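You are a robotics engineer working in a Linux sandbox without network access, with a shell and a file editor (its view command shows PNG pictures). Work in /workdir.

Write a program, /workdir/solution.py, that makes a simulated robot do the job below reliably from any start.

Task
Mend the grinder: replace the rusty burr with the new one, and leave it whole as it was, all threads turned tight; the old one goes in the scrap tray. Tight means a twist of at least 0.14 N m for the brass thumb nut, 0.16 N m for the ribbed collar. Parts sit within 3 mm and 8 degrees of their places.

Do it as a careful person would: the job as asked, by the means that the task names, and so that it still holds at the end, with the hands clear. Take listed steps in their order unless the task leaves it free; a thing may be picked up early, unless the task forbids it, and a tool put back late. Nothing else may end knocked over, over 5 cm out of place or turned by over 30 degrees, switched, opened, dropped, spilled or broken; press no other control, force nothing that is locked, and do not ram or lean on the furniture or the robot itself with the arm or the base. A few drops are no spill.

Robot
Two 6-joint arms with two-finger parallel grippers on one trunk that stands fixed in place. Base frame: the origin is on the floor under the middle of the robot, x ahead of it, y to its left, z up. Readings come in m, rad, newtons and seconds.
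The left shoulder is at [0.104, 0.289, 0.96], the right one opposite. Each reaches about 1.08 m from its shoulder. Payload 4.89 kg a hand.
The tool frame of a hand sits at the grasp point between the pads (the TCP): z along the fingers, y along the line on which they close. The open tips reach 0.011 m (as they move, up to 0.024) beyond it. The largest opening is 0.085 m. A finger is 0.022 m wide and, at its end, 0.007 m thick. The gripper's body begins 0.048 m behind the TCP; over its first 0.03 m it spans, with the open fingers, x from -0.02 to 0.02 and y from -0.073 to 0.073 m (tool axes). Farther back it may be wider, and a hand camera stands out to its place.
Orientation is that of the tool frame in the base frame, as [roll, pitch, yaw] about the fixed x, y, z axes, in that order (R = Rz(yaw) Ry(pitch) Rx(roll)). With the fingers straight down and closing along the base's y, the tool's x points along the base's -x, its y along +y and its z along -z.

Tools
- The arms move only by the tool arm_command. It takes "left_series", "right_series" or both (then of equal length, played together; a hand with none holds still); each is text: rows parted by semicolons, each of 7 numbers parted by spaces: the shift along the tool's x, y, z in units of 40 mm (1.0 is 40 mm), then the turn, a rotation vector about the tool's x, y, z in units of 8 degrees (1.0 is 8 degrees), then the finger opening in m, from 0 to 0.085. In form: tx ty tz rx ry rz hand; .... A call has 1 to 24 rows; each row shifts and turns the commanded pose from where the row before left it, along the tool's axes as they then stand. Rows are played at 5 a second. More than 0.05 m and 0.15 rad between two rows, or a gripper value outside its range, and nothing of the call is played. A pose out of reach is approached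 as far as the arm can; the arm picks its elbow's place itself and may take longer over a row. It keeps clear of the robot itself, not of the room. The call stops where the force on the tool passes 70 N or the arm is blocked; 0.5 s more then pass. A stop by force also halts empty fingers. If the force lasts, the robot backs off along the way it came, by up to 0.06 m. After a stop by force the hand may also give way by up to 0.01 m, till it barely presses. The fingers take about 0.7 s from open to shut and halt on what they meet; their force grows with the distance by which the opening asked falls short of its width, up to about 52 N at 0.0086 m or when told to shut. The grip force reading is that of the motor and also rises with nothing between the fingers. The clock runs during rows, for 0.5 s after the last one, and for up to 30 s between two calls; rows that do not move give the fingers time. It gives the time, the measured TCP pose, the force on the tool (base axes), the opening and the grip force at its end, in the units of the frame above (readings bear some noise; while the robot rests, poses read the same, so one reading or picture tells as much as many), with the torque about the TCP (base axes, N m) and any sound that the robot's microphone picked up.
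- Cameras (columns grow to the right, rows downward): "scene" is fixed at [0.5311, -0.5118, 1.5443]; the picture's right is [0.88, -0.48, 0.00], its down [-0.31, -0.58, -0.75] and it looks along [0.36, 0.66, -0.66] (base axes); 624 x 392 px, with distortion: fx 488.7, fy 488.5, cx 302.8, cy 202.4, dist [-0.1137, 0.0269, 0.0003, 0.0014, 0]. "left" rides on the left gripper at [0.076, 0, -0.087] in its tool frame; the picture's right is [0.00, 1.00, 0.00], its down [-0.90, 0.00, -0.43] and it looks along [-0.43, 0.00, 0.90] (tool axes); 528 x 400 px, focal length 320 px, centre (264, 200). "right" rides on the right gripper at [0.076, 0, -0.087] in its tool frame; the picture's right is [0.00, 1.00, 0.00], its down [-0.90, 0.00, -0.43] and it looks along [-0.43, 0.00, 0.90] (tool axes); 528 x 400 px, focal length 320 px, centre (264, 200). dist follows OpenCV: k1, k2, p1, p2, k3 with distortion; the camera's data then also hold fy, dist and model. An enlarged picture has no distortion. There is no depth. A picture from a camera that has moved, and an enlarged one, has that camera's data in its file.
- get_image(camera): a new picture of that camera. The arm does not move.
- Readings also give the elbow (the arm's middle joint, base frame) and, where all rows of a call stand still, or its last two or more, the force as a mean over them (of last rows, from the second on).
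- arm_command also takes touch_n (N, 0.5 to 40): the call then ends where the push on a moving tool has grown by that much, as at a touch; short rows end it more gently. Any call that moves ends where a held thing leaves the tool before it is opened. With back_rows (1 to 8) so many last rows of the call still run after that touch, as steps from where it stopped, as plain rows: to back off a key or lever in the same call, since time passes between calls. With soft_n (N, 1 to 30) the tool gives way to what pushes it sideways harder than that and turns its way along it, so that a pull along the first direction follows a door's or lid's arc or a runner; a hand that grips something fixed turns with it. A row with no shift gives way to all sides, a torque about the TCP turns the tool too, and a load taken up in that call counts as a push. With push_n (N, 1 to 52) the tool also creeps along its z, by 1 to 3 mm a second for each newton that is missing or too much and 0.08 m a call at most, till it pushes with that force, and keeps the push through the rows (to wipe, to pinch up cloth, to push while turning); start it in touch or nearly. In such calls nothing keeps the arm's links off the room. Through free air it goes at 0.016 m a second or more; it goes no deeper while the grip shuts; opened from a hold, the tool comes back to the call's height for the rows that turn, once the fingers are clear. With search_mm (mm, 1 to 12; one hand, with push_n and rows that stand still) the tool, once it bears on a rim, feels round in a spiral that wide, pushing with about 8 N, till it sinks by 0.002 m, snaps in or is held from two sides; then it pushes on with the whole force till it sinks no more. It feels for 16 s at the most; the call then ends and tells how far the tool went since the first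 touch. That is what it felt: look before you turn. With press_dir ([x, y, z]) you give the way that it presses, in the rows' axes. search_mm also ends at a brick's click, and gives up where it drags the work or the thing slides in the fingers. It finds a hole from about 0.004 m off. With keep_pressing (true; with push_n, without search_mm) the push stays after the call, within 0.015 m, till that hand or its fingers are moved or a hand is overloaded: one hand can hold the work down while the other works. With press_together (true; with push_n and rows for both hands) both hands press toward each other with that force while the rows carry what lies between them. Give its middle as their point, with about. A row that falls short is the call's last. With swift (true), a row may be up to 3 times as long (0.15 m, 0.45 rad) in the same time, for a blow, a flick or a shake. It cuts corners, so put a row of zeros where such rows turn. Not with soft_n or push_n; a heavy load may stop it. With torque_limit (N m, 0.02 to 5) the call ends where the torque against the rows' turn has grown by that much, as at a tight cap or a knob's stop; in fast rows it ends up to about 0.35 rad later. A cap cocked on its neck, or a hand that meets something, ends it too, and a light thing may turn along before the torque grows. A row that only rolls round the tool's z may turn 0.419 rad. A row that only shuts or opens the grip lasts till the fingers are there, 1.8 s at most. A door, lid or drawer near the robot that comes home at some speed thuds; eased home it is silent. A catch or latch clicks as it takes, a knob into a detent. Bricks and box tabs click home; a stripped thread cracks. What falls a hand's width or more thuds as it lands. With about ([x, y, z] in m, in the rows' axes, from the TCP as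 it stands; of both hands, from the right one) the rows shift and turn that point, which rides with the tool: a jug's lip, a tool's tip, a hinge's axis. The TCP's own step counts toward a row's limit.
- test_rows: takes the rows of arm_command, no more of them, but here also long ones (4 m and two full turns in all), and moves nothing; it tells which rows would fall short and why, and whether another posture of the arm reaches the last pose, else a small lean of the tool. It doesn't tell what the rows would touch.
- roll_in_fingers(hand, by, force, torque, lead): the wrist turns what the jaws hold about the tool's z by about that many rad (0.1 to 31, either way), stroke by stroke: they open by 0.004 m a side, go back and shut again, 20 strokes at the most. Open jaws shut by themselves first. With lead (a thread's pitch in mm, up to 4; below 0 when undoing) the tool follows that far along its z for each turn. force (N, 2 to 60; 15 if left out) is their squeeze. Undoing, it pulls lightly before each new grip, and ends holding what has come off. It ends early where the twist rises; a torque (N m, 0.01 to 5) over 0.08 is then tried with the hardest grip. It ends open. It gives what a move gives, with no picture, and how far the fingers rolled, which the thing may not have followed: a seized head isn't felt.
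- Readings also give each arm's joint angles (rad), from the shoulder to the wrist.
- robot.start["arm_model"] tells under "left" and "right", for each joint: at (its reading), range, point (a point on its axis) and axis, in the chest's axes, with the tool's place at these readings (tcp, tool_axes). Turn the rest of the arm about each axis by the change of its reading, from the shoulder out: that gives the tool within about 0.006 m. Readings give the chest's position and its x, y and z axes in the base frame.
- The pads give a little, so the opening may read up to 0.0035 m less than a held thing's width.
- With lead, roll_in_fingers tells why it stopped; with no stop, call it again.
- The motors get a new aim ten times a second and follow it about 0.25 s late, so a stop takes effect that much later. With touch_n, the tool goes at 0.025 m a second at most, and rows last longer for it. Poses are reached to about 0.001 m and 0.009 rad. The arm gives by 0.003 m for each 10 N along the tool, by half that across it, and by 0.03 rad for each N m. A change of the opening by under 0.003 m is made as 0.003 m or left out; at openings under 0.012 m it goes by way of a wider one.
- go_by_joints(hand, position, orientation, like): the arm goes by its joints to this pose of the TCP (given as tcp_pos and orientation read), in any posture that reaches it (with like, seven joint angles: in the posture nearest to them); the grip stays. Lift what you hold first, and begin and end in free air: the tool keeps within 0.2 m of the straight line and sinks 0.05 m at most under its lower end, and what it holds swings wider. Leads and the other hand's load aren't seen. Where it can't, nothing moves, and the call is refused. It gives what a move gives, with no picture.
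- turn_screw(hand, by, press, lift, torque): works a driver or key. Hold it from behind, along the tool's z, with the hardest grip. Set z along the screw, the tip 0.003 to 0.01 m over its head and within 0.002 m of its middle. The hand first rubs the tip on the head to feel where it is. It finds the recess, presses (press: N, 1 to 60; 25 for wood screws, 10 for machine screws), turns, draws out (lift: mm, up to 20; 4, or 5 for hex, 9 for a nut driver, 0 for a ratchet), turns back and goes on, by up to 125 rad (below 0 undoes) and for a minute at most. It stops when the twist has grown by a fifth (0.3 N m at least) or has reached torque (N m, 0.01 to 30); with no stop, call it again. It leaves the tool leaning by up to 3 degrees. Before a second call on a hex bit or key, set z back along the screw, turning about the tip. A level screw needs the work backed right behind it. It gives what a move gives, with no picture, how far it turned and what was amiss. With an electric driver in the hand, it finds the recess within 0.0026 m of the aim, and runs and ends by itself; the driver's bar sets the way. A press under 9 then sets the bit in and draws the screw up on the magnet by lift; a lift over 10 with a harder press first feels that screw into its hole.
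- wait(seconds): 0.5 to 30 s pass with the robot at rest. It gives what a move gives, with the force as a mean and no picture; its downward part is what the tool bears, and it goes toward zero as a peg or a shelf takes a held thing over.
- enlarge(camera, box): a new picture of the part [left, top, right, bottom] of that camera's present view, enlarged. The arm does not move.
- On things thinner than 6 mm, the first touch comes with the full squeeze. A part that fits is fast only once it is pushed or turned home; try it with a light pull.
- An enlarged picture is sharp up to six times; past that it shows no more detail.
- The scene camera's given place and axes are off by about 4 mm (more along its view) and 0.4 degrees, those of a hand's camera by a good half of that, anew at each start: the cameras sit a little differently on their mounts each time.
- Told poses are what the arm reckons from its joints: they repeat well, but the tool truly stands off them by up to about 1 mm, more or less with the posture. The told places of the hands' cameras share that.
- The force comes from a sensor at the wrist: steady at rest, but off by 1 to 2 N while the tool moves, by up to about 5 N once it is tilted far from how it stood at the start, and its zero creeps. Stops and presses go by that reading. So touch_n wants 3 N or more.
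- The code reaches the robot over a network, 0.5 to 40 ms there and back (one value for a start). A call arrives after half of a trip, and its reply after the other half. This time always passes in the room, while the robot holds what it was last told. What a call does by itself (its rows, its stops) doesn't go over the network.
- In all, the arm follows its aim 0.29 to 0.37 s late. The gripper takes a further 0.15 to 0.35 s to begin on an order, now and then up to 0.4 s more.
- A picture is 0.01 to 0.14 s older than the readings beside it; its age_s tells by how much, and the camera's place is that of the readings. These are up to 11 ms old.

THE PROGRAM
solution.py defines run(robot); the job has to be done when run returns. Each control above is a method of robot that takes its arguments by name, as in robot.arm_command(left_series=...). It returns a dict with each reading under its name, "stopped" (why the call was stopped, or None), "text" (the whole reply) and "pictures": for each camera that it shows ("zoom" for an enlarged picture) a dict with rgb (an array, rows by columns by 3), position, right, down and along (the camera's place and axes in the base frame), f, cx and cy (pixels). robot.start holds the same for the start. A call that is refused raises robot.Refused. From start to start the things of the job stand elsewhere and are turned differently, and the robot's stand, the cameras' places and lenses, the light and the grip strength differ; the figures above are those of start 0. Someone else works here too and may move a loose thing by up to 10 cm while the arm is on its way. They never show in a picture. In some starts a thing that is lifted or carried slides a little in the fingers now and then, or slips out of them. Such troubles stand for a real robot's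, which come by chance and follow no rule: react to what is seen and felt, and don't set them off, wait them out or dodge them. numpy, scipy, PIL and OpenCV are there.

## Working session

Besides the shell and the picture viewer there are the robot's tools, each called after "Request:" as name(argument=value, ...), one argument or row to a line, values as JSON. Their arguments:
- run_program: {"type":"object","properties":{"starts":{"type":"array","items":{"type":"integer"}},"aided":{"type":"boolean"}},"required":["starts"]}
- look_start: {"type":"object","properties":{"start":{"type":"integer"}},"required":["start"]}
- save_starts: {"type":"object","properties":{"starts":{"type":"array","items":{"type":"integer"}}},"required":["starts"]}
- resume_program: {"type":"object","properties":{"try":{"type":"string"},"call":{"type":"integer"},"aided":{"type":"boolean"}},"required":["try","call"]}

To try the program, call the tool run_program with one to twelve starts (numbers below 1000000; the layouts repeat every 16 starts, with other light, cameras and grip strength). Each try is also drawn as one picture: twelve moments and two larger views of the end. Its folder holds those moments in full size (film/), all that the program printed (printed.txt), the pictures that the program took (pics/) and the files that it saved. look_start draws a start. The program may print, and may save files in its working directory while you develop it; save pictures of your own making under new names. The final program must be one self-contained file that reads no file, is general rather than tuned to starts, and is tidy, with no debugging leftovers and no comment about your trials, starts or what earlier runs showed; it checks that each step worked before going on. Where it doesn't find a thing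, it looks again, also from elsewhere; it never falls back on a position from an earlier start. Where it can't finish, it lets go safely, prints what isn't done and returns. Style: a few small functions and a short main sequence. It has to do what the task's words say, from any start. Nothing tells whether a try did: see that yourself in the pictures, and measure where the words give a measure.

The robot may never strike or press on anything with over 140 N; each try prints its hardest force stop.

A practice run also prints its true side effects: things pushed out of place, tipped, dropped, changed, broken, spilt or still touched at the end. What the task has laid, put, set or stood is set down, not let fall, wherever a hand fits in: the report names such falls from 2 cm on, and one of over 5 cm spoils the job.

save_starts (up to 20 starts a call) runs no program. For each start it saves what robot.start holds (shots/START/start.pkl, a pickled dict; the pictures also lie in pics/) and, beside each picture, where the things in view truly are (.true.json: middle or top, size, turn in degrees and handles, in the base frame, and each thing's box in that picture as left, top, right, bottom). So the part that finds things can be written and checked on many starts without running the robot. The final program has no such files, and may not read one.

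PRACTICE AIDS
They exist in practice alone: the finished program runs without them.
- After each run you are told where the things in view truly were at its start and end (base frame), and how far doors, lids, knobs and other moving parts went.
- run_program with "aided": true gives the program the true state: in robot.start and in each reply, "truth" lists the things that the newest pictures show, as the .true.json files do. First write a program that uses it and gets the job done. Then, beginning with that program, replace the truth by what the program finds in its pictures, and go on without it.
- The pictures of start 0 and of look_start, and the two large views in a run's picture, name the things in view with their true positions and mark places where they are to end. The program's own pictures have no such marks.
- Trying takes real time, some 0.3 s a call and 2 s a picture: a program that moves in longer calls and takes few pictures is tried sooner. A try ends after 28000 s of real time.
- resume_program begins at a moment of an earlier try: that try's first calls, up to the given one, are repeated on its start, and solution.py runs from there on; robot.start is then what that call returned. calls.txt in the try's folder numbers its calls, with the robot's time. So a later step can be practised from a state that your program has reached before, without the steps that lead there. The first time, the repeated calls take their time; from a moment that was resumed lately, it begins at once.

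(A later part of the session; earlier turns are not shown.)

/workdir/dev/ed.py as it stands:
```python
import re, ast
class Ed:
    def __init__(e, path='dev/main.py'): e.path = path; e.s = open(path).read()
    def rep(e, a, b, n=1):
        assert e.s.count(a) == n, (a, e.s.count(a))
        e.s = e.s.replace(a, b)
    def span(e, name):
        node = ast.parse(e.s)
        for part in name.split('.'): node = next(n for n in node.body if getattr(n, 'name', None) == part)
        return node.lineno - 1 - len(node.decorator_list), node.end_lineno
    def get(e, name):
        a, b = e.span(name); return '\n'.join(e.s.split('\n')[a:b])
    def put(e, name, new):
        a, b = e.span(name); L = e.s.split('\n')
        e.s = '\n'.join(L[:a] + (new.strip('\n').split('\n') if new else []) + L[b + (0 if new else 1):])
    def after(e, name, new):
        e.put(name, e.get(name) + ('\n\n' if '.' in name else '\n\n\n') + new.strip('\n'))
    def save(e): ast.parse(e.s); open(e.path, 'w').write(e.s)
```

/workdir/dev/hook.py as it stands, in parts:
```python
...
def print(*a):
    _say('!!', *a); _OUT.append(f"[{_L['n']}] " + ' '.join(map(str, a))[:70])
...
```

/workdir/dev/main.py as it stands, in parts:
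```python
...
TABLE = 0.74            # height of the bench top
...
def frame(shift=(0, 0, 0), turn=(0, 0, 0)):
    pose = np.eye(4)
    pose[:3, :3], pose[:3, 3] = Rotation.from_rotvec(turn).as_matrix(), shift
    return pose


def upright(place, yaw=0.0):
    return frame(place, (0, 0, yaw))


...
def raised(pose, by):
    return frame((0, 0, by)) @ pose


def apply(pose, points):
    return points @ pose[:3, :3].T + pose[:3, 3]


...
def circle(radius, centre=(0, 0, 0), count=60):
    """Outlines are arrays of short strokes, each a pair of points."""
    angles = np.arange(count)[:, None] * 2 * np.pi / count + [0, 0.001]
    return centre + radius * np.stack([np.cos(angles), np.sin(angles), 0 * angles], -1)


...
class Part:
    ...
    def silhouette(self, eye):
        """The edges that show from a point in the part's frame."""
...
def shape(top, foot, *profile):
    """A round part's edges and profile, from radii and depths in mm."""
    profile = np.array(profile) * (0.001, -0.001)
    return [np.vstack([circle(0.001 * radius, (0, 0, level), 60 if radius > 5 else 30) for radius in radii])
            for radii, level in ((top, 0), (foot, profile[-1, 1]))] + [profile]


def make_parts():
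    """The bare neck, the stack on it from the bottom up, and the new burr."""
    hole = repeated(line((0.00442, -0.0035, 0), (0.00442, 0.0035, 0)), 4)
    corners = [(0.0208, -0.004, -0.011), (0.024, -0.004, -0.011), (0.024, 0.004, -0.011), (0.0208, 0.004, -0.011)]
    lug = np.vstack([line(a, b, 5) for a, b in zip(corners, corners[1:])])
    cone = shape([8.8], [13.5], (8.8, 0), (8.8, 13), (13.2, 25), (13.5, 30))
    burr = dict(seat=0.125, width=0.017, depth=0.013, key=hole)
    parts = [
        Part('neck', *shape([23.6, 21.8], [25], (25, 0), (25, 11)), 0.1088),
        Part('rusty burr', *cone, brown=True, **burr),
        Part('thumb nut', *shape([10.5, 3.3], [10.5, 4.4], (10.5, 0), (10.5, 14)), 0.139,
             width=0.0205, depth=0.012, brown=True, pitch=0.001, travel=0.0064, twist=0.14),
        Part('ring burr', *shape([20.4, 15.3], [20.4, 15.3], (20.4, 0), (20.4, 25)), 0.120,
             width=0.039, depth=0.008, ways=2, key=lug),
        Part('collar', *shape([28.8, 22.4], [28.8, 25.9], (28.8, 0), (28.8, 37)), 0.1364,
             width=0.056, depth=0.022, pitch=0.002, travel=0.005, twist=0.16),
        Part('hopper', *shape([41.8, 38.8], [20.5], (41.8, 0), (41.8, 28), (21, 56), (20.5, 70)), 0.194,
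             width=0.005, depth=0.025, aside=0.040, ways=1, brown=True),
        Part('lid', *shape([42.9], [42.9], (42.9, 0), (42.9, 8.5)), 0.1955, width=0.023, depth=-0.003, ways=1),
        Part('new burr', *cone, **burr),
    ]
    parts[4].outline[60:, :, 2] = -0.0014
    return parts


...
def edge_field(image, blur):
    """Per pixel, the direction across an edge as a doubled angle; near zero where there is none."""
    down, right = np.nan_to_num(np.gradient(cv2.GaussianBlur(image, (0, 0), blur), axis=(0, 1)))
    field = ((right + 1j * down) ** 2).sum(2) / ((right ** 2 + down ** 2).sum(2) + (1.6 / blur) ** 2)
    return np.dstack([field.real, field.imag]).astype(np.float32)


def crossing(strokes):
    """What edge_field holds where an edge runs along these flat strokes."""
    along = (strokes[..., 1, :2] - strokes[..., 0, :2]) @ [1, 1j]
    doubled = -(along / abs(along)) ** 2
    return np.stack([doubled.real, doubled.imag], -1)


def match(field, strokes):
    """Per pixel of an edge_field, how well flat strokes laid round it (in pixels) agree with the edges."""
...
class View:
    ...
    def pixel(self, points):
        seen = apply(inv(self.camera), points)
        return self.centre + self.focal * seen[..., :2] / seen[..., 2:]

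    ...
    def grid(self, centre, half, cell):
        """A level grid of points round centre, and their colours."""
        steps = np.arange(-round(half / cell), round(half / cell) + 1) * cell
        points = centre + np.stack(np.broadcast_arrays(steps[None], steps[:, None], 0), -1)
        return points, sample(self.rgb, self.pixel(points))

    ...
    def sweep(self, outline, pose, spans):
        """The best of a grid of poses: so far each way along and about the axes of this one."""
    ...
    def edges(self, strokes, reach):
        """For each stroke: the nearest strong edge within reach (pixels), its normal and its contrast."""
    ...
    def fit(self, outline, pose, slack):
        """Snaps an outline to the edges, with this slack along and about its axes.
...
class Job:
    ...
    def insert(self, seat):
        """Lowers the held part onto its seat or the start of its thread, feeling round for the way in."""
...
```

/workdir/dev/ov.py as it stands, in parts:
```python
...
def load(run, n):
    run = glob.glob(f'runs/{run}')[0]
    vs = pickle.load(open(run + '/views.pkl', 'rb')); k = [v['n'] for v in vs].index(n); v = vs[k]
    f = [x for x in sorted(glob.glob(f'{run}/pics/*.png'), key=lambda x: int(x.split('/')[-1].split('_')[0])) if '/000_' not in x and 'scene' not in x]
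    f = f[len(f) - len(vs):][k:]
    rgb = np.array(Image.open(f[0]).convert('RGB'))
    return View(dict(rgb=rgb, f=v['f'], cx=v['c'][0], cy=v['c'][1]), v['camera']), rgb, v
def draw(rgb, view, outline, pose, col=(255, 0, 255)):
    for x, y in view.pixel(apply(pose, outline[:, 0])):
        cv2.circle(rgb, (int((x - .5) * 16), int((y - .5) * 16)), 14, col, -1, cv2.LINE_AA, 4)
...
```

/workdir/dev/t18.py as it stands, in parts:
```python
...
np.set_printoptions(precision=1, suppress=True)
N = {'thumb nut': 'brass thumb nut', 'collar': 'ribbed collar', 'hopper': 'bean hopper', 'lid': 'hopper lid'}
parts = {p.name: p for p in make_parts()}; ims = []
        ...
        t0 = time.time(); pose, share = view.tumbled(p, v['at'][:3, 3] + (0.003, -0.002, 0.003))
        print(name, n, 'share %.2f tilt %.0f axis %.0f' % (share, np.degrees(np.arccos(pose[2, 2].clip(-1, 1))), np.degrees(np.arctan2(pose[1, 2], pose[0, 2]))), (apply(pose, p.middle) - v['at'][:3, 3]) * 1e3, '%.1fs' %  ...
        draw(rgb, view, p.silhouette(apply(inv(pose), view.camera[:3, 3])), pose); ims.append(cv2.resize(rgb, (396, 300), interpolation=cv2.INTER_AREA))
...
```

View /workdir/dev/o.png

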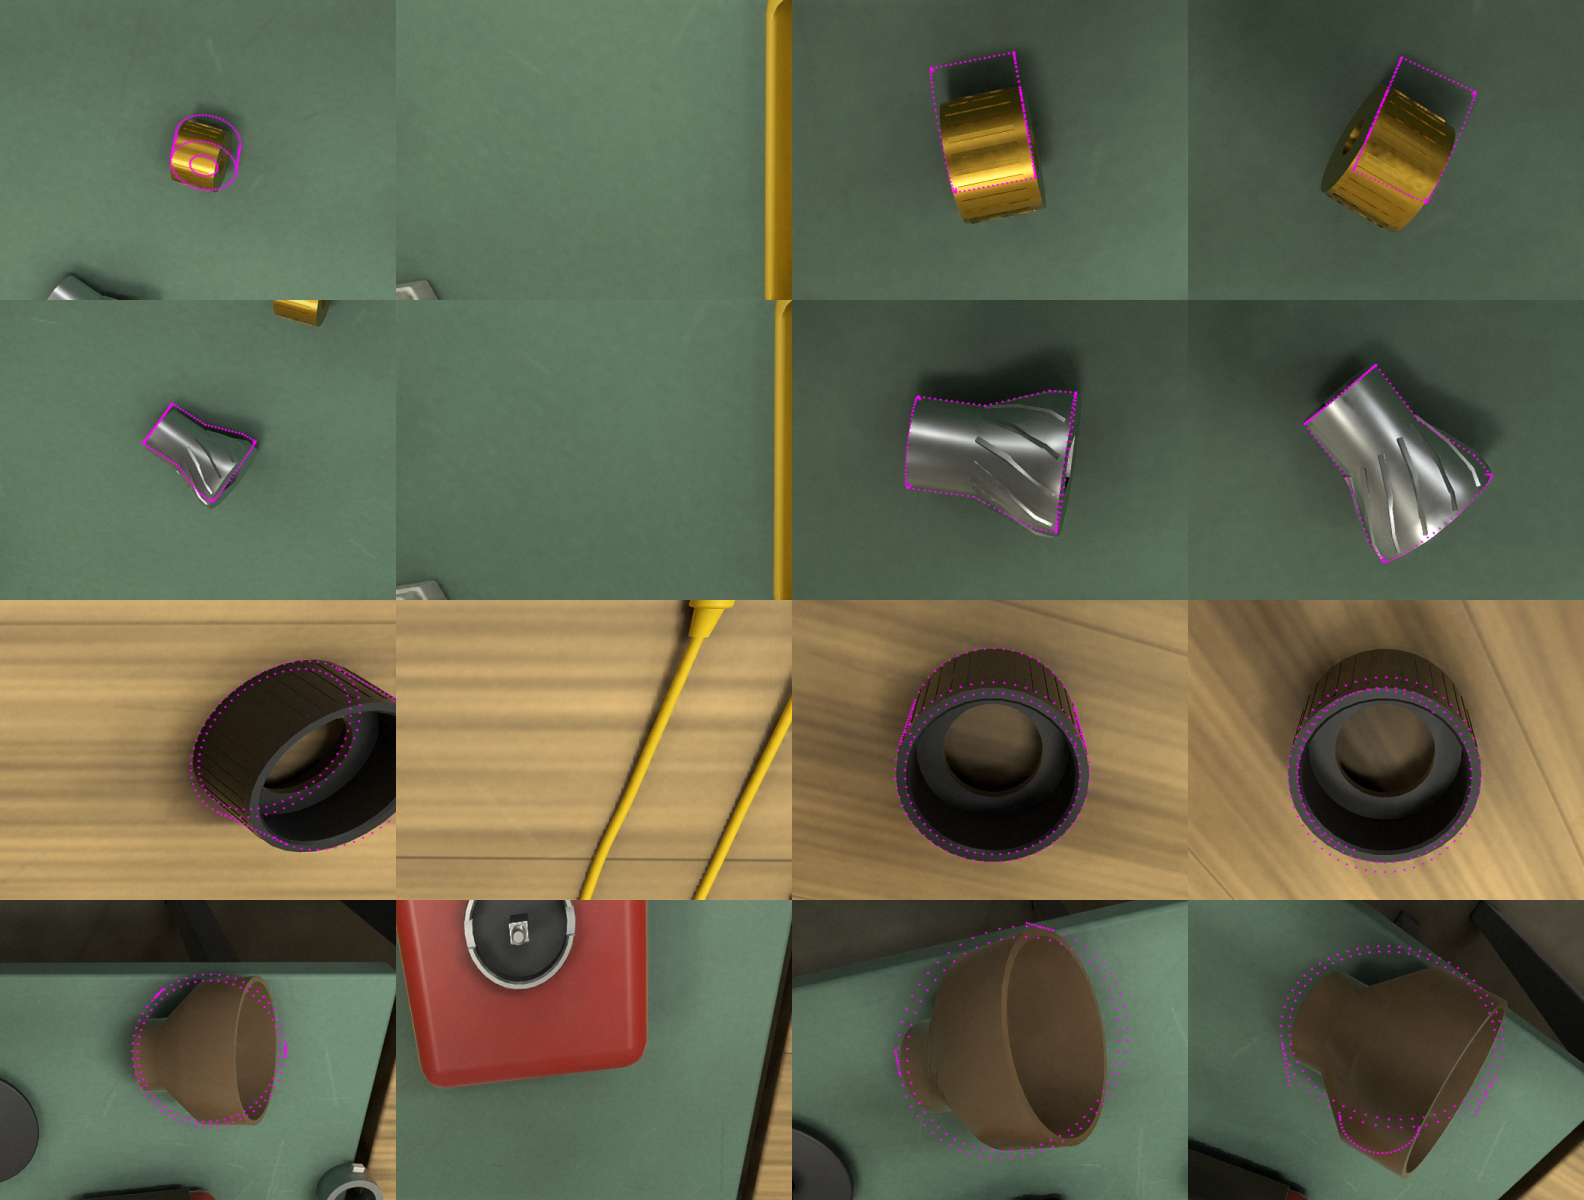

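```bash
cd /workdir; cat > dev/t19.py <<'E'
import sys; sys.path.insert(0, 'dev')
from main import *
from ov import load, draw
from PIL import Image
np.set_printoptions(precision=1, suppress=True)
parts = {p.name: p for p in make_parts()}; ims = []
p = parts['hopper']
for n in (88, 126, 128):
    view, rgb, v = load('032_start49', n); rgb = rgb.copy()
    t = [t for t in v['truth'] if t['name'] == 'bean hopper']; print(t)
    res = []
    for yaw in np.radians(np.arange(0, 360, 10)):
        pose = upright(v['at'][:3, 3], yaw) @ frame(turn=(0, np.radians(63), 0)) @ frame(-p.middle)
        pose = view.sweep(p.outline, pose, (0.004, 0.004, 0.004, 0, 0, 0)) if 60 < np.degrees(yaw) < 140 else pose
        res.append(view.fit(p.outline, pose, (0.005, 0.005, 0.005, 0.1, 0.1, 0)))
    pose, share = max(res, key=lambda r: r[1])
    print(share, np.degrees(np.arccos(pose[2, 2])), np.degrees(np.arctan2(pose[1, 2], pose[0, 2])), (apply(pose, p.middle) - v['at'][:3, 3]) * 1e3)
    draw(rgb, view, p.silhouette(apply(inv(pose), view.camera[:3, 3])), pose); ims.append(rgb)
print([i.shape for i in ims])
Image.fromarray(np.hstack([cv2.resize(i, (660, 500)) for i in ims])).save('dev/o.png')
E
python3 dev/t19.py
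```

```text
[{'name': 'bean hopper', 'centre': [0.666, 0.295, 0.775], 'size': [0.082, 0.082, 0.07], 'yaw': 4.0, 'tilt': 63, 'foot_top_z': [0.712, 0.839]}]
0.35 63.00723682276279 100.94481564724938 [ 2.9  1.1 -1. ]
[{'name': 'bean hopper', 'centre': [0.666, 0.295, 0.775], 'size': [0.082, 0.082, 0.07], 'yaw': 4.0, 'tilt': 63, 'foot_top_z': [0.712, 0.839]}]
0.575 63.4329248034312 101.47271077064286 [-0.8  1.2  2.7]
[{'name': 'bean hopper', 'centre': [0.666, 0.295, 0.775], 'size': [0.082, 0.082, 0.07], 'yaw': 4.0, 'tilt': 63, 'foot_top_z': [0.712, 0.839]}]
0.4 63.10545828281061 100.26354716623561 [ 1.5  3.5 -2. ]
[(400, 528, 3), (400, 528, 3), (400, 528, 3)]
```

View /workdir/dev/o.png

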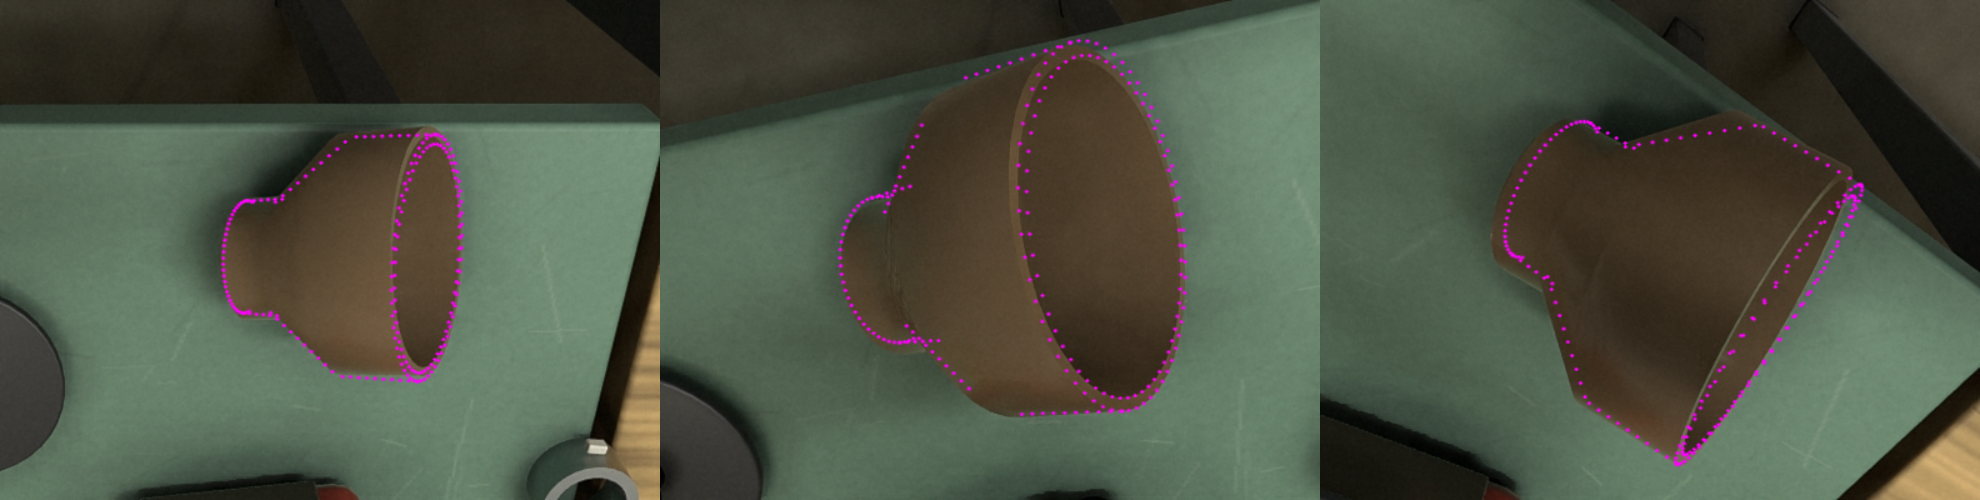

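```bash
cd /workdir; cat > /tmp/e.py <<'E'
import sys; sys.path.insert(0, 'dev')
from ed import Ed
e = Ed()
e.rep("def fit(self, outline, pose, slack):", "def fit(self, outline, pose, slack, within=0.001):")
e.rep("for reach in (0.001, 0.0007, 0.0005):", "for reach in within * np.array([1, 0.7, 0.5]):")
e.rep("(41.8, 0), (41.8, 28), (21, 56), (20.5, 70))", "(41.8, 0), (41.8, 30), (21, 56), (20.5, 70))")
e.rep("shape([28.8, 22.4], [28.8, 25.9], (28.8, 0), (28.8, 37))", "shape([28.7, 22.3], [28.7, 25.9], (28.7, 0), (28.7, 37))")
e.save()
E
python3 /tmp/e.py
cat > dev/t20.py <<'E'
import sys, glob, pickle, time; sys.path.insert(0, 'dev')
from main import *
from ov import load, draw
from PIL import Image
np.set_printoptions(precision=1, suppress=True)
K, SH, BL = float(sys.argv[1]), float(sys.argv[2]), float(sys.argv[3])
def unshaded(c):
    t = np.log(c + 8)
    return K * (t - SH * t.mean(2, keepdims=True))
def match2(field, strokes, w):
    half = int(abs(strokes[..., :2]).max()) + 2
    kernel = np.zeros((2 * half + 1, 2 * half + 1, 2), np.float32)
    columns, rows = np.round(strokes[:, 0, :2].T).astype(int) + half
    np.add.at(kernel, (rows, columns), crossing(strokes) * w[:, None] / w.sum() ** 0.7)
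    return sum(cv2.filter2D(field[..., k], -1, kernel[..., k], borderType=cv2.BORDER_CONSTANT) for k in (0, 1))
def snap(self, part, pose):
    for within in (part.size / 8, part.size / 16, 0.001):
        outline = part.silhouette(apply(inv(pose), self.camera[:3, 3]))
        pose, share = self.fit(outline, pose, (0.005, 0.005, 0.005, 0.1, 0.1, 0), max(within, 0.001))
    return pose, share
def tumbled(self, part, centre):
    cell, eye = part.size / 20, self.camera[:3, 3]
    points, colours = self.grid(centre, 1.8 * part.size, cell)
    field, options = edge_field(unshaded(colours), BL), []
    for k, level in enumerate(np.linspace(1, -1, 400)):
        pose = upright(centre, 2.4 * k) @ frame(turn=(0, np.arccos(level), 0)) @ frame(-part.middle)
        sil = part.silhouette(apply(inv(pose), eye))
        rays = apply(pose, sil) - eye
        flat = (eye - centre + rays * (centre - eye)[2] / rays[..., 2:]) / cell
        w = norm(flat[:, 1] - flat[:, 0], axis=1) * cell / norm(sil[:, 1] - sil[:, 0], axis=1)
        score = match2(field, flat, w)
        options.append((score.max(), frame(points.reshape(-1, 3)[score.argmax()] - centre) @ pose))
    best = sorted(options, key=lambda option: -option[0])[:6]
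    print('   ', [(round(float(s), 2), int(np.degrees(np.arccos(p[2, 2]))), int(np.degrees(np.arctan2(p[1, 2], p[0, 2])))) for s, p in best])
    return max((snap(self, part, pose) for _, pose in best), key=lambda fit: fit[1])
parts = {p.name: p for p in make_parts()}; ims = []
for name, ns in (('thumb nut', (84, 102, 104)), ('new burr', (85, 108, 110)), ('collar', (87, 120, 122)), ('hopper', (88, 126, 128))):
    for n in ns:
        view, rgb, v = load('032_start49', n); p = parts[name]; rgb = rgb.copy()
        t0 = time.time(); pose, share = tumbled(view, p, v['at'][:3, 3] + (0.003, -0.002, 0.001))
        print(name, n, 'share %.2f tilt %.0f axis %.0f' % (share, np.degrees(np.arccos(pose[2, 2].clip(-1, 1))), np.degrees(np.arctan2(pose[1, 2], pose[0, 2]))), (apply(pose, p.middle) - v['at'][:3, 3]) * 1e3, '%.1fs' % (time.time() - t0))
        draw(rgb, view, p.silhouette(apply(inv(pose), view.camera[:3, 3])), pose); ims.append(cv2.resize(rgb, (396, 300), interpolation=cv2.INTER_AREA))
Image.fromarray(np.hstack([np.vstack(ims[k:k + 3]) for k in range(0, len(ims), 3)])).save('dev/o.png')
E
python3 dev/t20.py 40 0.7 1.2
```

```text
    [(3.33, 75, -116), (3.2, 96, 64), (3.15, 86, 69), (3.12, 102, 72), (3.11, 82, -108), (3.09, 91, -112)]
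thumb nut 84 share 0.86 tilt 90 axis -109 [-0.3  0.7  2.7] 1.0s
    [(3.37, 96, 64), (3.32, 86, 69), (3.27, 91, -112), (3.25, 82, -108), (3.21, 93, 77), (3.12, 102, 72)]
thumb nut 102 share 0.75 tilt 86 axis -110 [ 0.  -0.1  1.4] 0.8s
    [(3.35, 97, -105), (3.32, 77, 74), (3.15, 104, -97), (2.99, 86, 69), (2.96, 91, -112), (2.92, 107, -109)]
thumb nut 104 share 0.86 tilt 90 axis -108 [0.7 0.  1.3] 1.0s
    [(2.16, 89, -133), (1.94, 95, -125), (1.85, 84, 49), (1.81, 90, 56), (1.74, 99, -137), (1.73, 105, -130)]
new burr 85 share 0.72 tilt 101 axis -125 [-0.1  0.3  1.9] 0.8s
    [(1.96, 89, -133), (1.95, 95, -125), (1.46, 79, -128), (1.44, 101, -117), (1.43, 99, -137), (1.41, 83, -140)]
new burr 108 share 0.59 tilt 100 axis -127 [-0.   0.3  0.4] 0.8s
    [(2.36, 105, -130), (2.17, 95, -125), (2.14, 111, -122), (2.12, 89, -133), (2.08, 101, -117), (1.83, 118, -114)]
new burr 110 share 0.63 tilt 104 axis -125 [0.4 0.6 0.9] 0.8s
    [(2.82, 96, 64), (2.8, 180, 146), (2.78, 137, 58), (2.77, 174, 8), (2.71, 80, 61), (2.71, 102, 72)]
collar 87 share 0.39 tilt 176 axis 96 [1.1 0.5 0.6] 0.8s
    [(4.23, 145, 13), (4.17, 158, 21), (4.16, 152, 1), (4.14, 149, 33), (4.08, 174, 8), (4.01, 180, 146)]
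collar 120 share 0.87 tilt 180 axis 113 [0.3 1.  2.5] 0.8s
    [(4.16, 154, 53), (4.13, 147, 66), (4.1, 160, 73), (4.08, 149, 33), (4.07, 143, 46), (4.02, 151, 86)]
collar 122 share 0.52 tilt 153 axis 79 [1.6 6.5 5.3] 0.8s
    [(2.92, 40, 120), (2.83, 34, 132), (2.76, 89, 89), (2.75, 65, 111), (2.72, 58, 103), (2.67, 99, 84)]
hopper 88 share 0.75 tilt 63 axis 104 [1.  0.3 1.4] 0.8s
    [(2.55, 47, 160), (2.53, 69, 98), (2.43, 109, 80), (2.43, 65, 111), (2.41, 49, 128), (2.37, 8, -84)]
hopper 126 share 0.81 tilt 64 axis 104 [0.8 0.4 1.9] 0.8s
    [(3.36, 69, 98), (2.69, 79, 94), (2.54, 85, 101), (2.51, 65, 111), (2.48, 89, 89), (2.43, 64, -26)]
hopper 128 share 0.86 tilt 64 axis 104 [1.  0.3 1.5] 0.8s
```

View /workdir/dev/o.png

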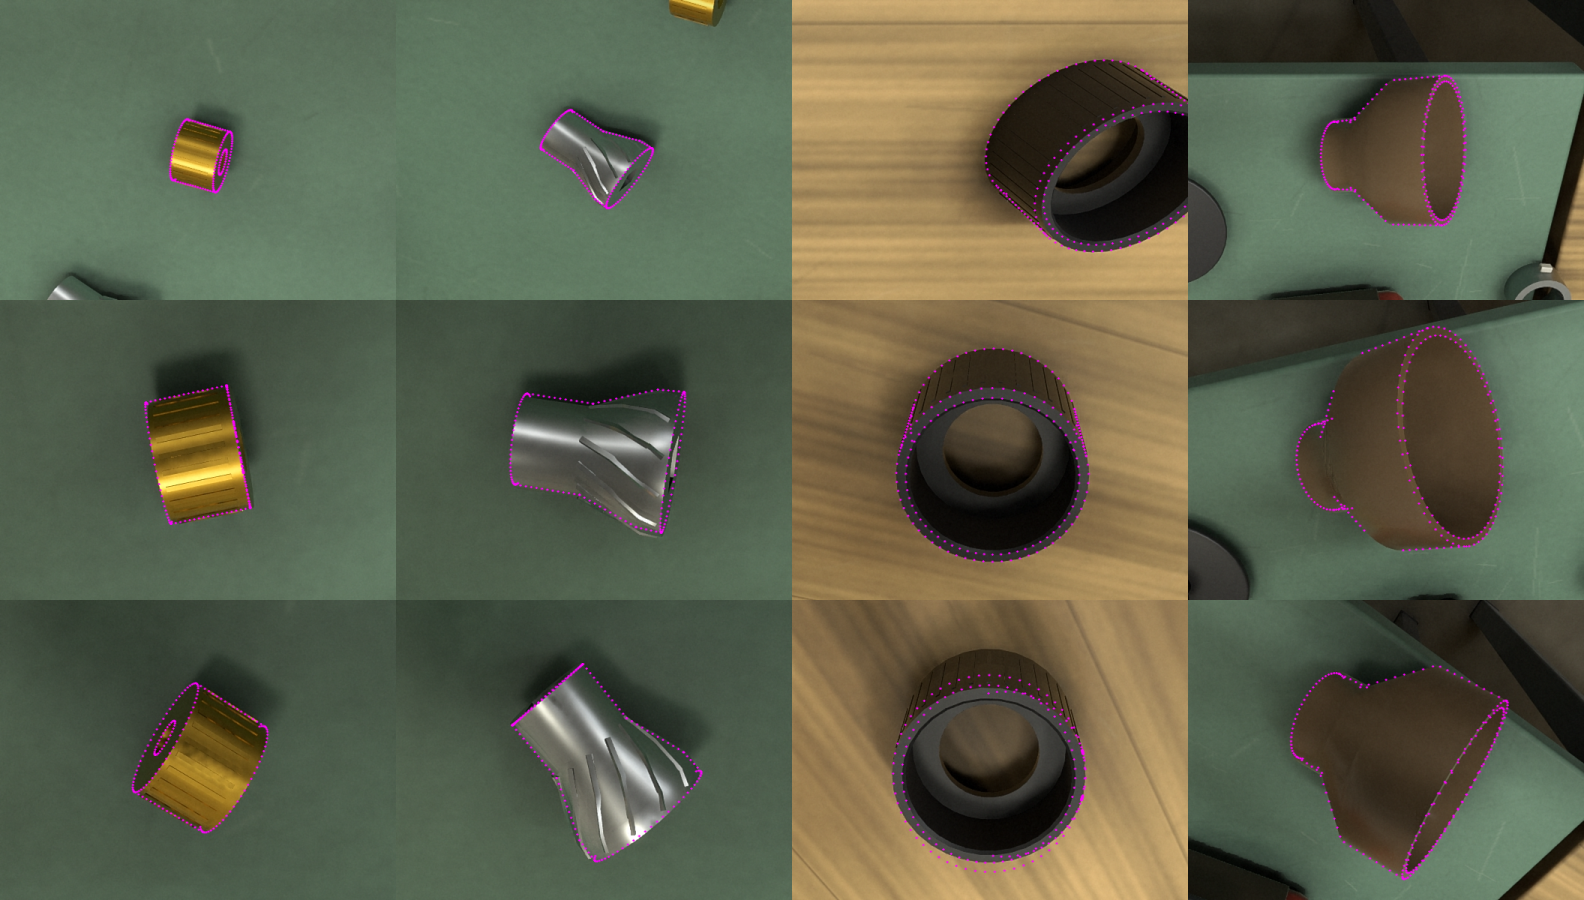

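```bash
cd /workdir; cat > dev/t21.py <<'E'
import sys, glob, pickle, time; sys.path.insert(0, 'dev')
from main import *
from ov import load, draw
from PIL import Image
np.set_printoptions(precision=1, suppress=True)
N = {'thumb nut': 'brass thumb nut', 'collar': 'ribbed collar', 'hopper': 'bean hopper', 'lid': 'hopper lid'}
parts = {p.name: p for p in make_parts()}; ims = []
def unshaded(c):
    t = np.log(c + 8)
    return 40 * (t - 0.7 * t.mean(2, keepdims=True))
def blobs(self, part, centre, spread):
    cell = part.size / float(sys.argv[1])
    points, colours = self.grid(centre, spread, 0.0015)
    k = 0.0015 / cell
    colours = cv2.resize(colours, None, fx=k, fy=k, interpolation=cv2.INTER_AREA); points = cv2.resize(points, None, fx=k, fy=k, interpolation=cv2.INTER_AREA)
    field = edge_field(unshaded(colours) * float(sys.argv[2]), 1.0)
    score = match(field, circle((part.radius + part.size) / 2 * float(sys.argv[3])) / cell)
    peaks = (score == cv2.dilate(score, np.ones((7, 7)))) & (score > 0.1)
    o = np.argsort(-score[peaks])
    return points[peaks][o], score[peaks][o]
for n in (83, 90, 97, 99):
    view, rgb, v = load('032_start49', n); rgb = rgb.copy()
    T = {t['name']: t for t in v['truth']}
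    for name in ('thumb nut', 'new burr', 'collar', 'hopper', 'ring burr'):
        p = parts[name]; t = T.get(N.get(name, name))
        if not t: continue
        pl, sc = blobs(view, p, np.array([0.8, 0.2, TABLE + p.radius]), 0.45)
        d = norm(pl[:, :2] - t['centre'][:2], axis=1); k = np.argmax(d < p.size)
        print(n, name, 'rank', k if d[k] < p.size else None, 'of', len(pl), 'score %.2f best %.2f' % (sc[k], sc[0]), 'off %.1f' % (d[k] * 1e3), view.pixel(np.array(t['centre'])))
    ims.append(rgb)
Image.fromarray(np.vstack([np.hstack(ims[k:k + 2]) for k in range(0, len(ims), 2)])).save('dev/o.png')
E
python3 dev/t21.py 6 0.5 1.0; python3 dev/t21.py 6 0.25 0.9
```

```text
83 thumb nut rank 1 of 380 score 0.71 best 0.77 off 2.9 [143.9 132.3]
83 new burr rank 184 of 252 score 0.12 best 0.77 off 9.3 [120.1 168.9]
83 collar rank 13 of 130 score 0.34 best 0.77 off 23.4 [506.5 138.7]
83 hopper rank 4 of 65 score 0.44 best 0.60 off 7.1 [313.7 118.2]
83 ring burr rank 10 of 199 score 0.37 best 0.63 off 8.5 [377.6 179.3]
90 thumb nut rank None of 192 score 0.48 best 0.48 off 399.5 [  46.8 -182. ]
90 new burr rank None of 122 score 0.56 best 0.56 off 175.7 [ 23.6 -94.8]
90 collar rank None of 54 score 0.42 best 0.42 off 649.0 [ 618.3 -181.4]
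90 hopper rank None of 28 score 0.38 best 0.38 off 561.6 [ 304.  -253.7]
90 ring burr rank None of 85 score 0.52 best 0.52 off 458.2 [403.6 -72.6]
97 thumb nut rank 0 of 315 score 0.78 best 0.78 off 1.4 [269.9  81.7]
97 new burr rank 91 of 221 score 0.17 best 0.73 off 7.0 [222.3 113.9]
97 collar rank None of 112 score 0.67 best 0.67 off 750.6 [582.9 185. ]
97 hopper rank 7 of 51 score 0.31 best 0.59 off 7.1 [449.  117.8]
97 ring burr rank 5 of 162 score 0.47 best 0.53 off 3.1 [460.8 193.5]
99 thumb nut rank 1 of 273 score 0.64 best 0.77 off 0.7 [ 48.7 197.4]
99 new burr rank 76 of 194 score 0.19 best 0.70 off 6.5 [ 62.  232.7]
99 collar rank None of 101 score 0.75 best 0.75 off 419.1 [333.9 -10. ]
99 hopper rank 0 of 57 score 0.61 best 0.61 off 13.5 [127.5 109. ]
99 ring burr rank 19 of 161 score 0.30 best 0.57 off 5.9 [249.2 121.6]
83 thumb nut rank 1 of 126 score 0.50 best 0.50 off 2.9 [143.9 132.3]
83 new burr rank None of 114 score 0.53 best 0.53 off 434.6 [120.1 168.9]
83 collar rank 12 of 91 score 0.23 best 0.57 off 23.4 [506.5 138.7]
83 hopper rank 5 of 50 score 0.27 best 0.45 off 7.1 [313.7 118.2]
83 ring burr rank 15 of 117 score 0.25 best 0.46 off 7.4 [377.6 179.3]
90 thumb nut rank None of 68 score 0.29 best 0.29 off 452.7 [  46.8 -182. ]
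90 new burr rank None of 61 score 0.36 best 0.36 off 175.7 [ 23.6 -94.8]
90 collar rank None of 30 score 0.31 best 0.31 off 649.0 [ 618.3 -181.4]
90 hopper rank None of 14 score 0.25 best 0.25 off 320.4 [ 304.  -253.7]
90 ring burr rank None of 48 score 0.39 best 0.39 off 458.2 [403.6 -72.6]
97 thumb nut rank 0 of 110 score 0.56 best 0.56 off 1.4 [269.9  81.7]
97 new burr rank None of 102 score 0.55 best 0.55 off 437.9 [222.3 113.9]
97 collar rank None of 69 score 0.50 best 0.50 off 750.6 [582.9 185. ]
97 hopper rank 13 of 42 score 0.18 best 0.40 off 7.1 [449.  117.8]
97 ring burr rank 5 of 95 score 0.32 best 0.42 off 4.1 [460.8 193.5]
99 thumb nut rank 1 of 79 score 0.44 best 0.49 off 0.7 [ 48.7 197.4]
99 new burr rank None of 84 score 0.48 best 0.48 off 86.1 [ 62.  232.7]
99 collar rank None of 54 score 0.56 best 0.56 off 419.1 [333.9 -10. ]
99 hopper rank 0 of 31 score 0.38 best 0.38 off 22.4 [127.5 109. ]
99 ring burr rank 29 of 81 score 0.19 best 0.36 off 5.9 [249.2 121.6]
```

View /workdir/dev/o.png

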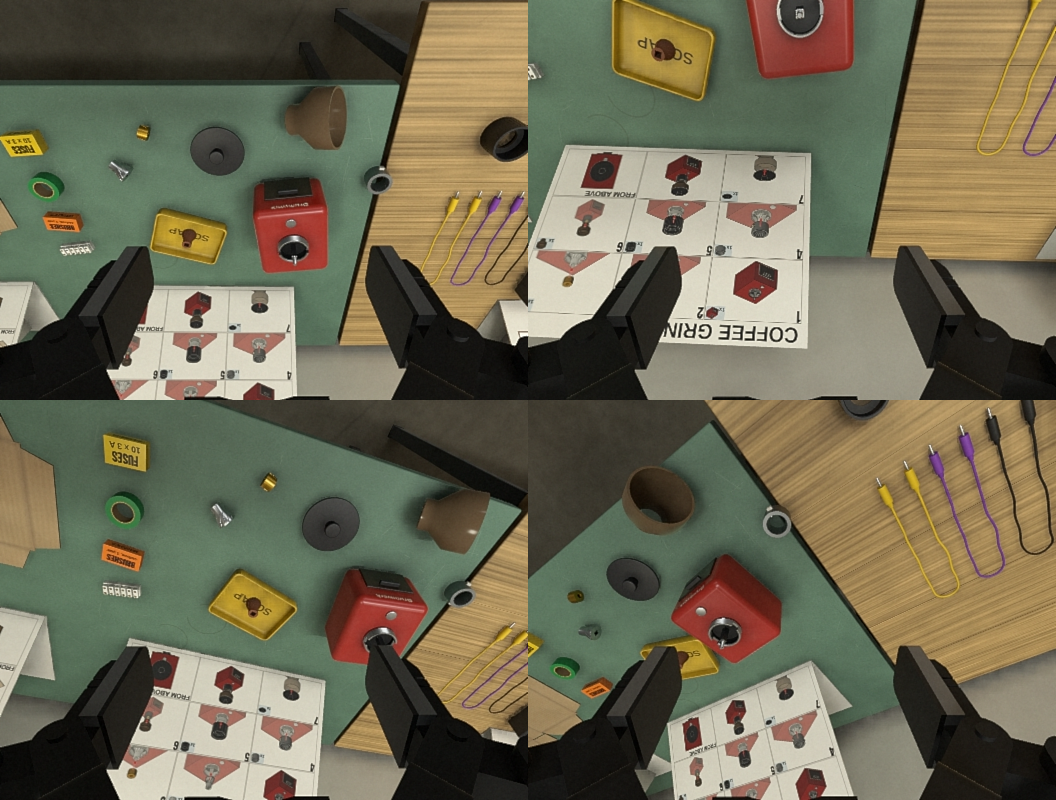

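```bash
cd /workdir; cat > /tmp/e.py <<'E'
import sys; sys.path.insert(0, 'dev')
from ed import Ed
e = Ed()
e.put('heading', '''
def heading(pose):
    return np.arctan2(-pose[0, 1], pose[1, 1])
''')
e.put('slant', '''
def slant(pose):
    return np.arccos(np.clip(pose[2, 2], -1, 1))
''')
e.after('Part.__post_init__', '''
    def resting(self, place, yaw, tilt=0.0):
        """Its pose as it rests on place, tipped toward yaw by tilt."""
        lift = ((self.profile - self.middle[1:]) @ (np.sin(tilt), -np.cos(tilt))).max()
        return raised(upright(place, yaw), lift) @ frame(turn=(0, tilt, 0)) @ frame(-self.middle)
''')
e.put('match', '''
def match(field, strokes, weights):
    """Per pixel of an edge_field, how well flat strokes laid round it (in pixels) agree with the edges."""
    half = int(abs(strokes[..., :2]).max()) + 2
    kernel = np.zeros((2 * half + 1, 2 * half + 1, 2), np.float32)
    columns, rows = np.round(strokes[:, 0, :2].T).astype(int) + half
    np.add.at(kernel, (rows, columns), crossing(strokes) * weights)
    return sum(cv2.filter2D(field[..., k], -1, kernel[..., k], borderType=cv2.BORDER_CONSTANT) for k in (0, 1))


def summits(score, least):
    return (score == cv2.dilate(score, np.ones((9, 9)))) & (score > least)
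''')
e.put('View.search', '''
    def search(self, outline, centre, spread):
        """The likely places of a level, round outline within spread of centre, the best first."""
        cell = np.clip(spread / 40, 0.0003, 0.0008)
        points, colours = self.grid(centre, spread + abs(outline[..., :2]).max() + 4 * cell, cell)
        score = match(edge_field(colours, 0.8), outline / cell, 1 / len(outline))
        peaks = summits(score, 0.3)
        return points[peaks][np.argsort(-score[peaks])[:30]]

    def rummage(self, part, place, spread):
        """The likely poses of a part that lies anyhow within spread of place and level with it, the best first."""
        cell, eye, centre = max(part.size / 20, spread / 200), self.camera[:3, 3], place + (0, 0, part.radius)
        points, colours = self.grid(centre, spread + 1.2 * part.size, cell)
        field, found = edge_field(40 * unshaded(colours), 1.2), []

        def agreement(pose):
            strokes = part.silhouette(apply(inv(pose), eye))
            rays = apply(pose, strokes) - eye
            flat = eye - centre + rays * (centre - eye)[2] / rays[..., 2:]
            weights = norm(np.diff(flat, axis=1), axis=2) / norm(np.diff(strokes, axis=1), axis=2)
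            return match(field, flat / cell, weights / weights.sum() ** 0.7)

        for tilt in TUMBLES:
            poses = [part.resting(place, yaw, tilt) for yaw in np.linspace(0, 2 * np.pi, int(30 * np.sin(tilt)) + 2)[1:]]
            scores = np.array([agreement(pose) for pose in poses])
            found += [(scores[:, i, j].max(), frame(points[i, j] - centre) @ poses[scores[:, i, j].argmax()])
                      for i, j in np.argwhere(summits(scores.max(0), 0.5 * scores.max()))]
        return [pose for _, pose in sorted(found, key=lambda option: -option[0])]
''')
e.after('edge_field', '''
def unshaded(colours):
    """Colours in which shadows and gleams count for little."""
    logs = np.log(colours + 8)
    return logs - 0.7 * logs.mean(-1, keepdims=True)
''')
e.rep("WRIST = np", "TUMBLES = np.radians([0, 20, 40, 63, 90, 101, 180])     # the tilts at which a fallen part is looked for\nWRIST = np")
e.save()
E
python3 /tmp/e.py; grep -n "slant(" dev/main.py
cat > dev/t21.py <<'E'
import sys, glob, pickle, time; sys.path.insert(0, 'dev')
from main import *
from ov import load, draw
from PIL import Image
np.set_printoptions(precision=1, suppress=True)
N = {'thumb nut': 'brass thumb nut', 'collar': 'ribbed collar', 'hopper': 'bean hopper', 'lid': 'hopper lid'}
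parts = {p.name: p for p in make_parts()}; ims = []
for n in (83, 97, 99):
    view, rgb, v = load('032_start49', n); rgb = rgb.copy()
    T = {t['name']: t for t in v['truth']}
    for name in ('thumb nut', 'new burr', 'collar', 'hopper', 'ring burr'):
        p = parts[name]; t = T.get(N.get(name, name))
        if not t: continue
        t0 = time.time()
        poses = view.rummage(p, np.array([t['centre'][0] + 0.05, t['centre'][1] + 0.08, TABLE]), 0.25)
        pl = []
        for q in poses[:400]:
            m = apply(q, p.middle)
            if all(norm(m - o) > p.size for o in pl): pl.append(m)
        pl = np.array(pl); d = norm(pl[:, :2] - t['centre'][:2], axis=1); k = np.argmax(d < p.size)
        print(n, name, 'rank', k if d[k] < p.size else None, 'of', len(pl), 'off %.1f' % (d[k] * 1e3), view.pixel(np.array(t['centre'])), '%.1fs' % (time.time() - t0), (pl[:min(k, 5), :2] * 100).round().tolist())
E
python3 dev/t21.py
```

```text
56:def slant(pose):
467:        while not self.reaches(pose) and slant(pose) < 0.9:
666:        part.pose = pose if slant(pose) > 0.07 else upright(pose[:3, 3], heading(pose))
683:        level = abs(part.pose[2, 3] - TABLE - part.seat) < 0.002 and slant(part.pose) < 0.07
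688:        return np.hypot(x, y) < 0.004 and -0.002 < z < 0.012 and slant(part.pose) < 0.07
710:        return np.inf if gap < 0.001 else 0.1 * turned + slant(hold) + 30 * max(0.0, 0.012 - gap)
955:        self.repeat(part, lambda: part.pose[2, 3] < TABLE + part.height + 0.008 and slant(part.pose) < 0.07, act)
83 thumb nut rank 1 of 159 off 1.2 [143.9 132.3] 1.8s [[88.0, 28.0]]
83 new burr rank 28 of 56 off 8.0 [120.1 168.9] 2.4s [[69.0, 5.0], [87.0, 28.0], [92.0, 8.0], [80.0, -15.0], [95.0, 30.0]]
83 collar rank 3 of 32 off 7.1 [506.5 138.7] 2.3s [[99.0, 51.0], [95.0, 48.0], [101.0, 57.0]]
83 hopper rank 3 of 35 off 8.5 [313.7 118.2] 1.1s [[91.0, 30.0], [73.0, 17.0], [96.0, 46.0]]
83 ring burr rank 1 of 117 off 0.0 [377.6 179.3] 2.1s [[101.0, 51.0]]
97 thumb nut rank 1 of 175 off 3.5 [269.9  81.7] 1.5s [[86.0, 33.0]]
97 new burr rank 12 of 48 off 3.5 [222.3 113.9] 2.5s [[86.0, 32.0], [80.0, -15.0], [92.0, 8.0], [69.0, 4.0], [71.0, -13.0]]
97 collar rank None of 21 off 283.1 [582.9 185. ] 1.3s []
97 hopper rank 0 of 29 off 28.1 [449.  117.8] 1.2s []
97 ring burr rank 8 of 97 off 3.5 [460.8 193.5] 3.7s [[98.0, 41.0], [107.0, 56.0], [95.0, 43.0], [80.0, 32.0], [61.0, 25.0]]
99 thumb nut rank 0 of 164 off 5.6 [ 48.7 197.4] 1.9s []
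99 new burr rank None of 76 off 94.7 [ 62.  232.7] 2.7s []
99 collar rank 33 of 47 off 10.2 [333.9 -10. ] 1.8s [[101.0, 65.0], [84.0, 57.0], [83.0, 65.0], [92.0, 65.0], [84.0, 62.0]]
99 hopper rank 1 of 35 off 23.2 [127.5 109. ] 1.5s [[72.0, 20.0]]
99 ring burr rank 0 of 106 off 0.0 [249.2 121.6] 3.1s []
```

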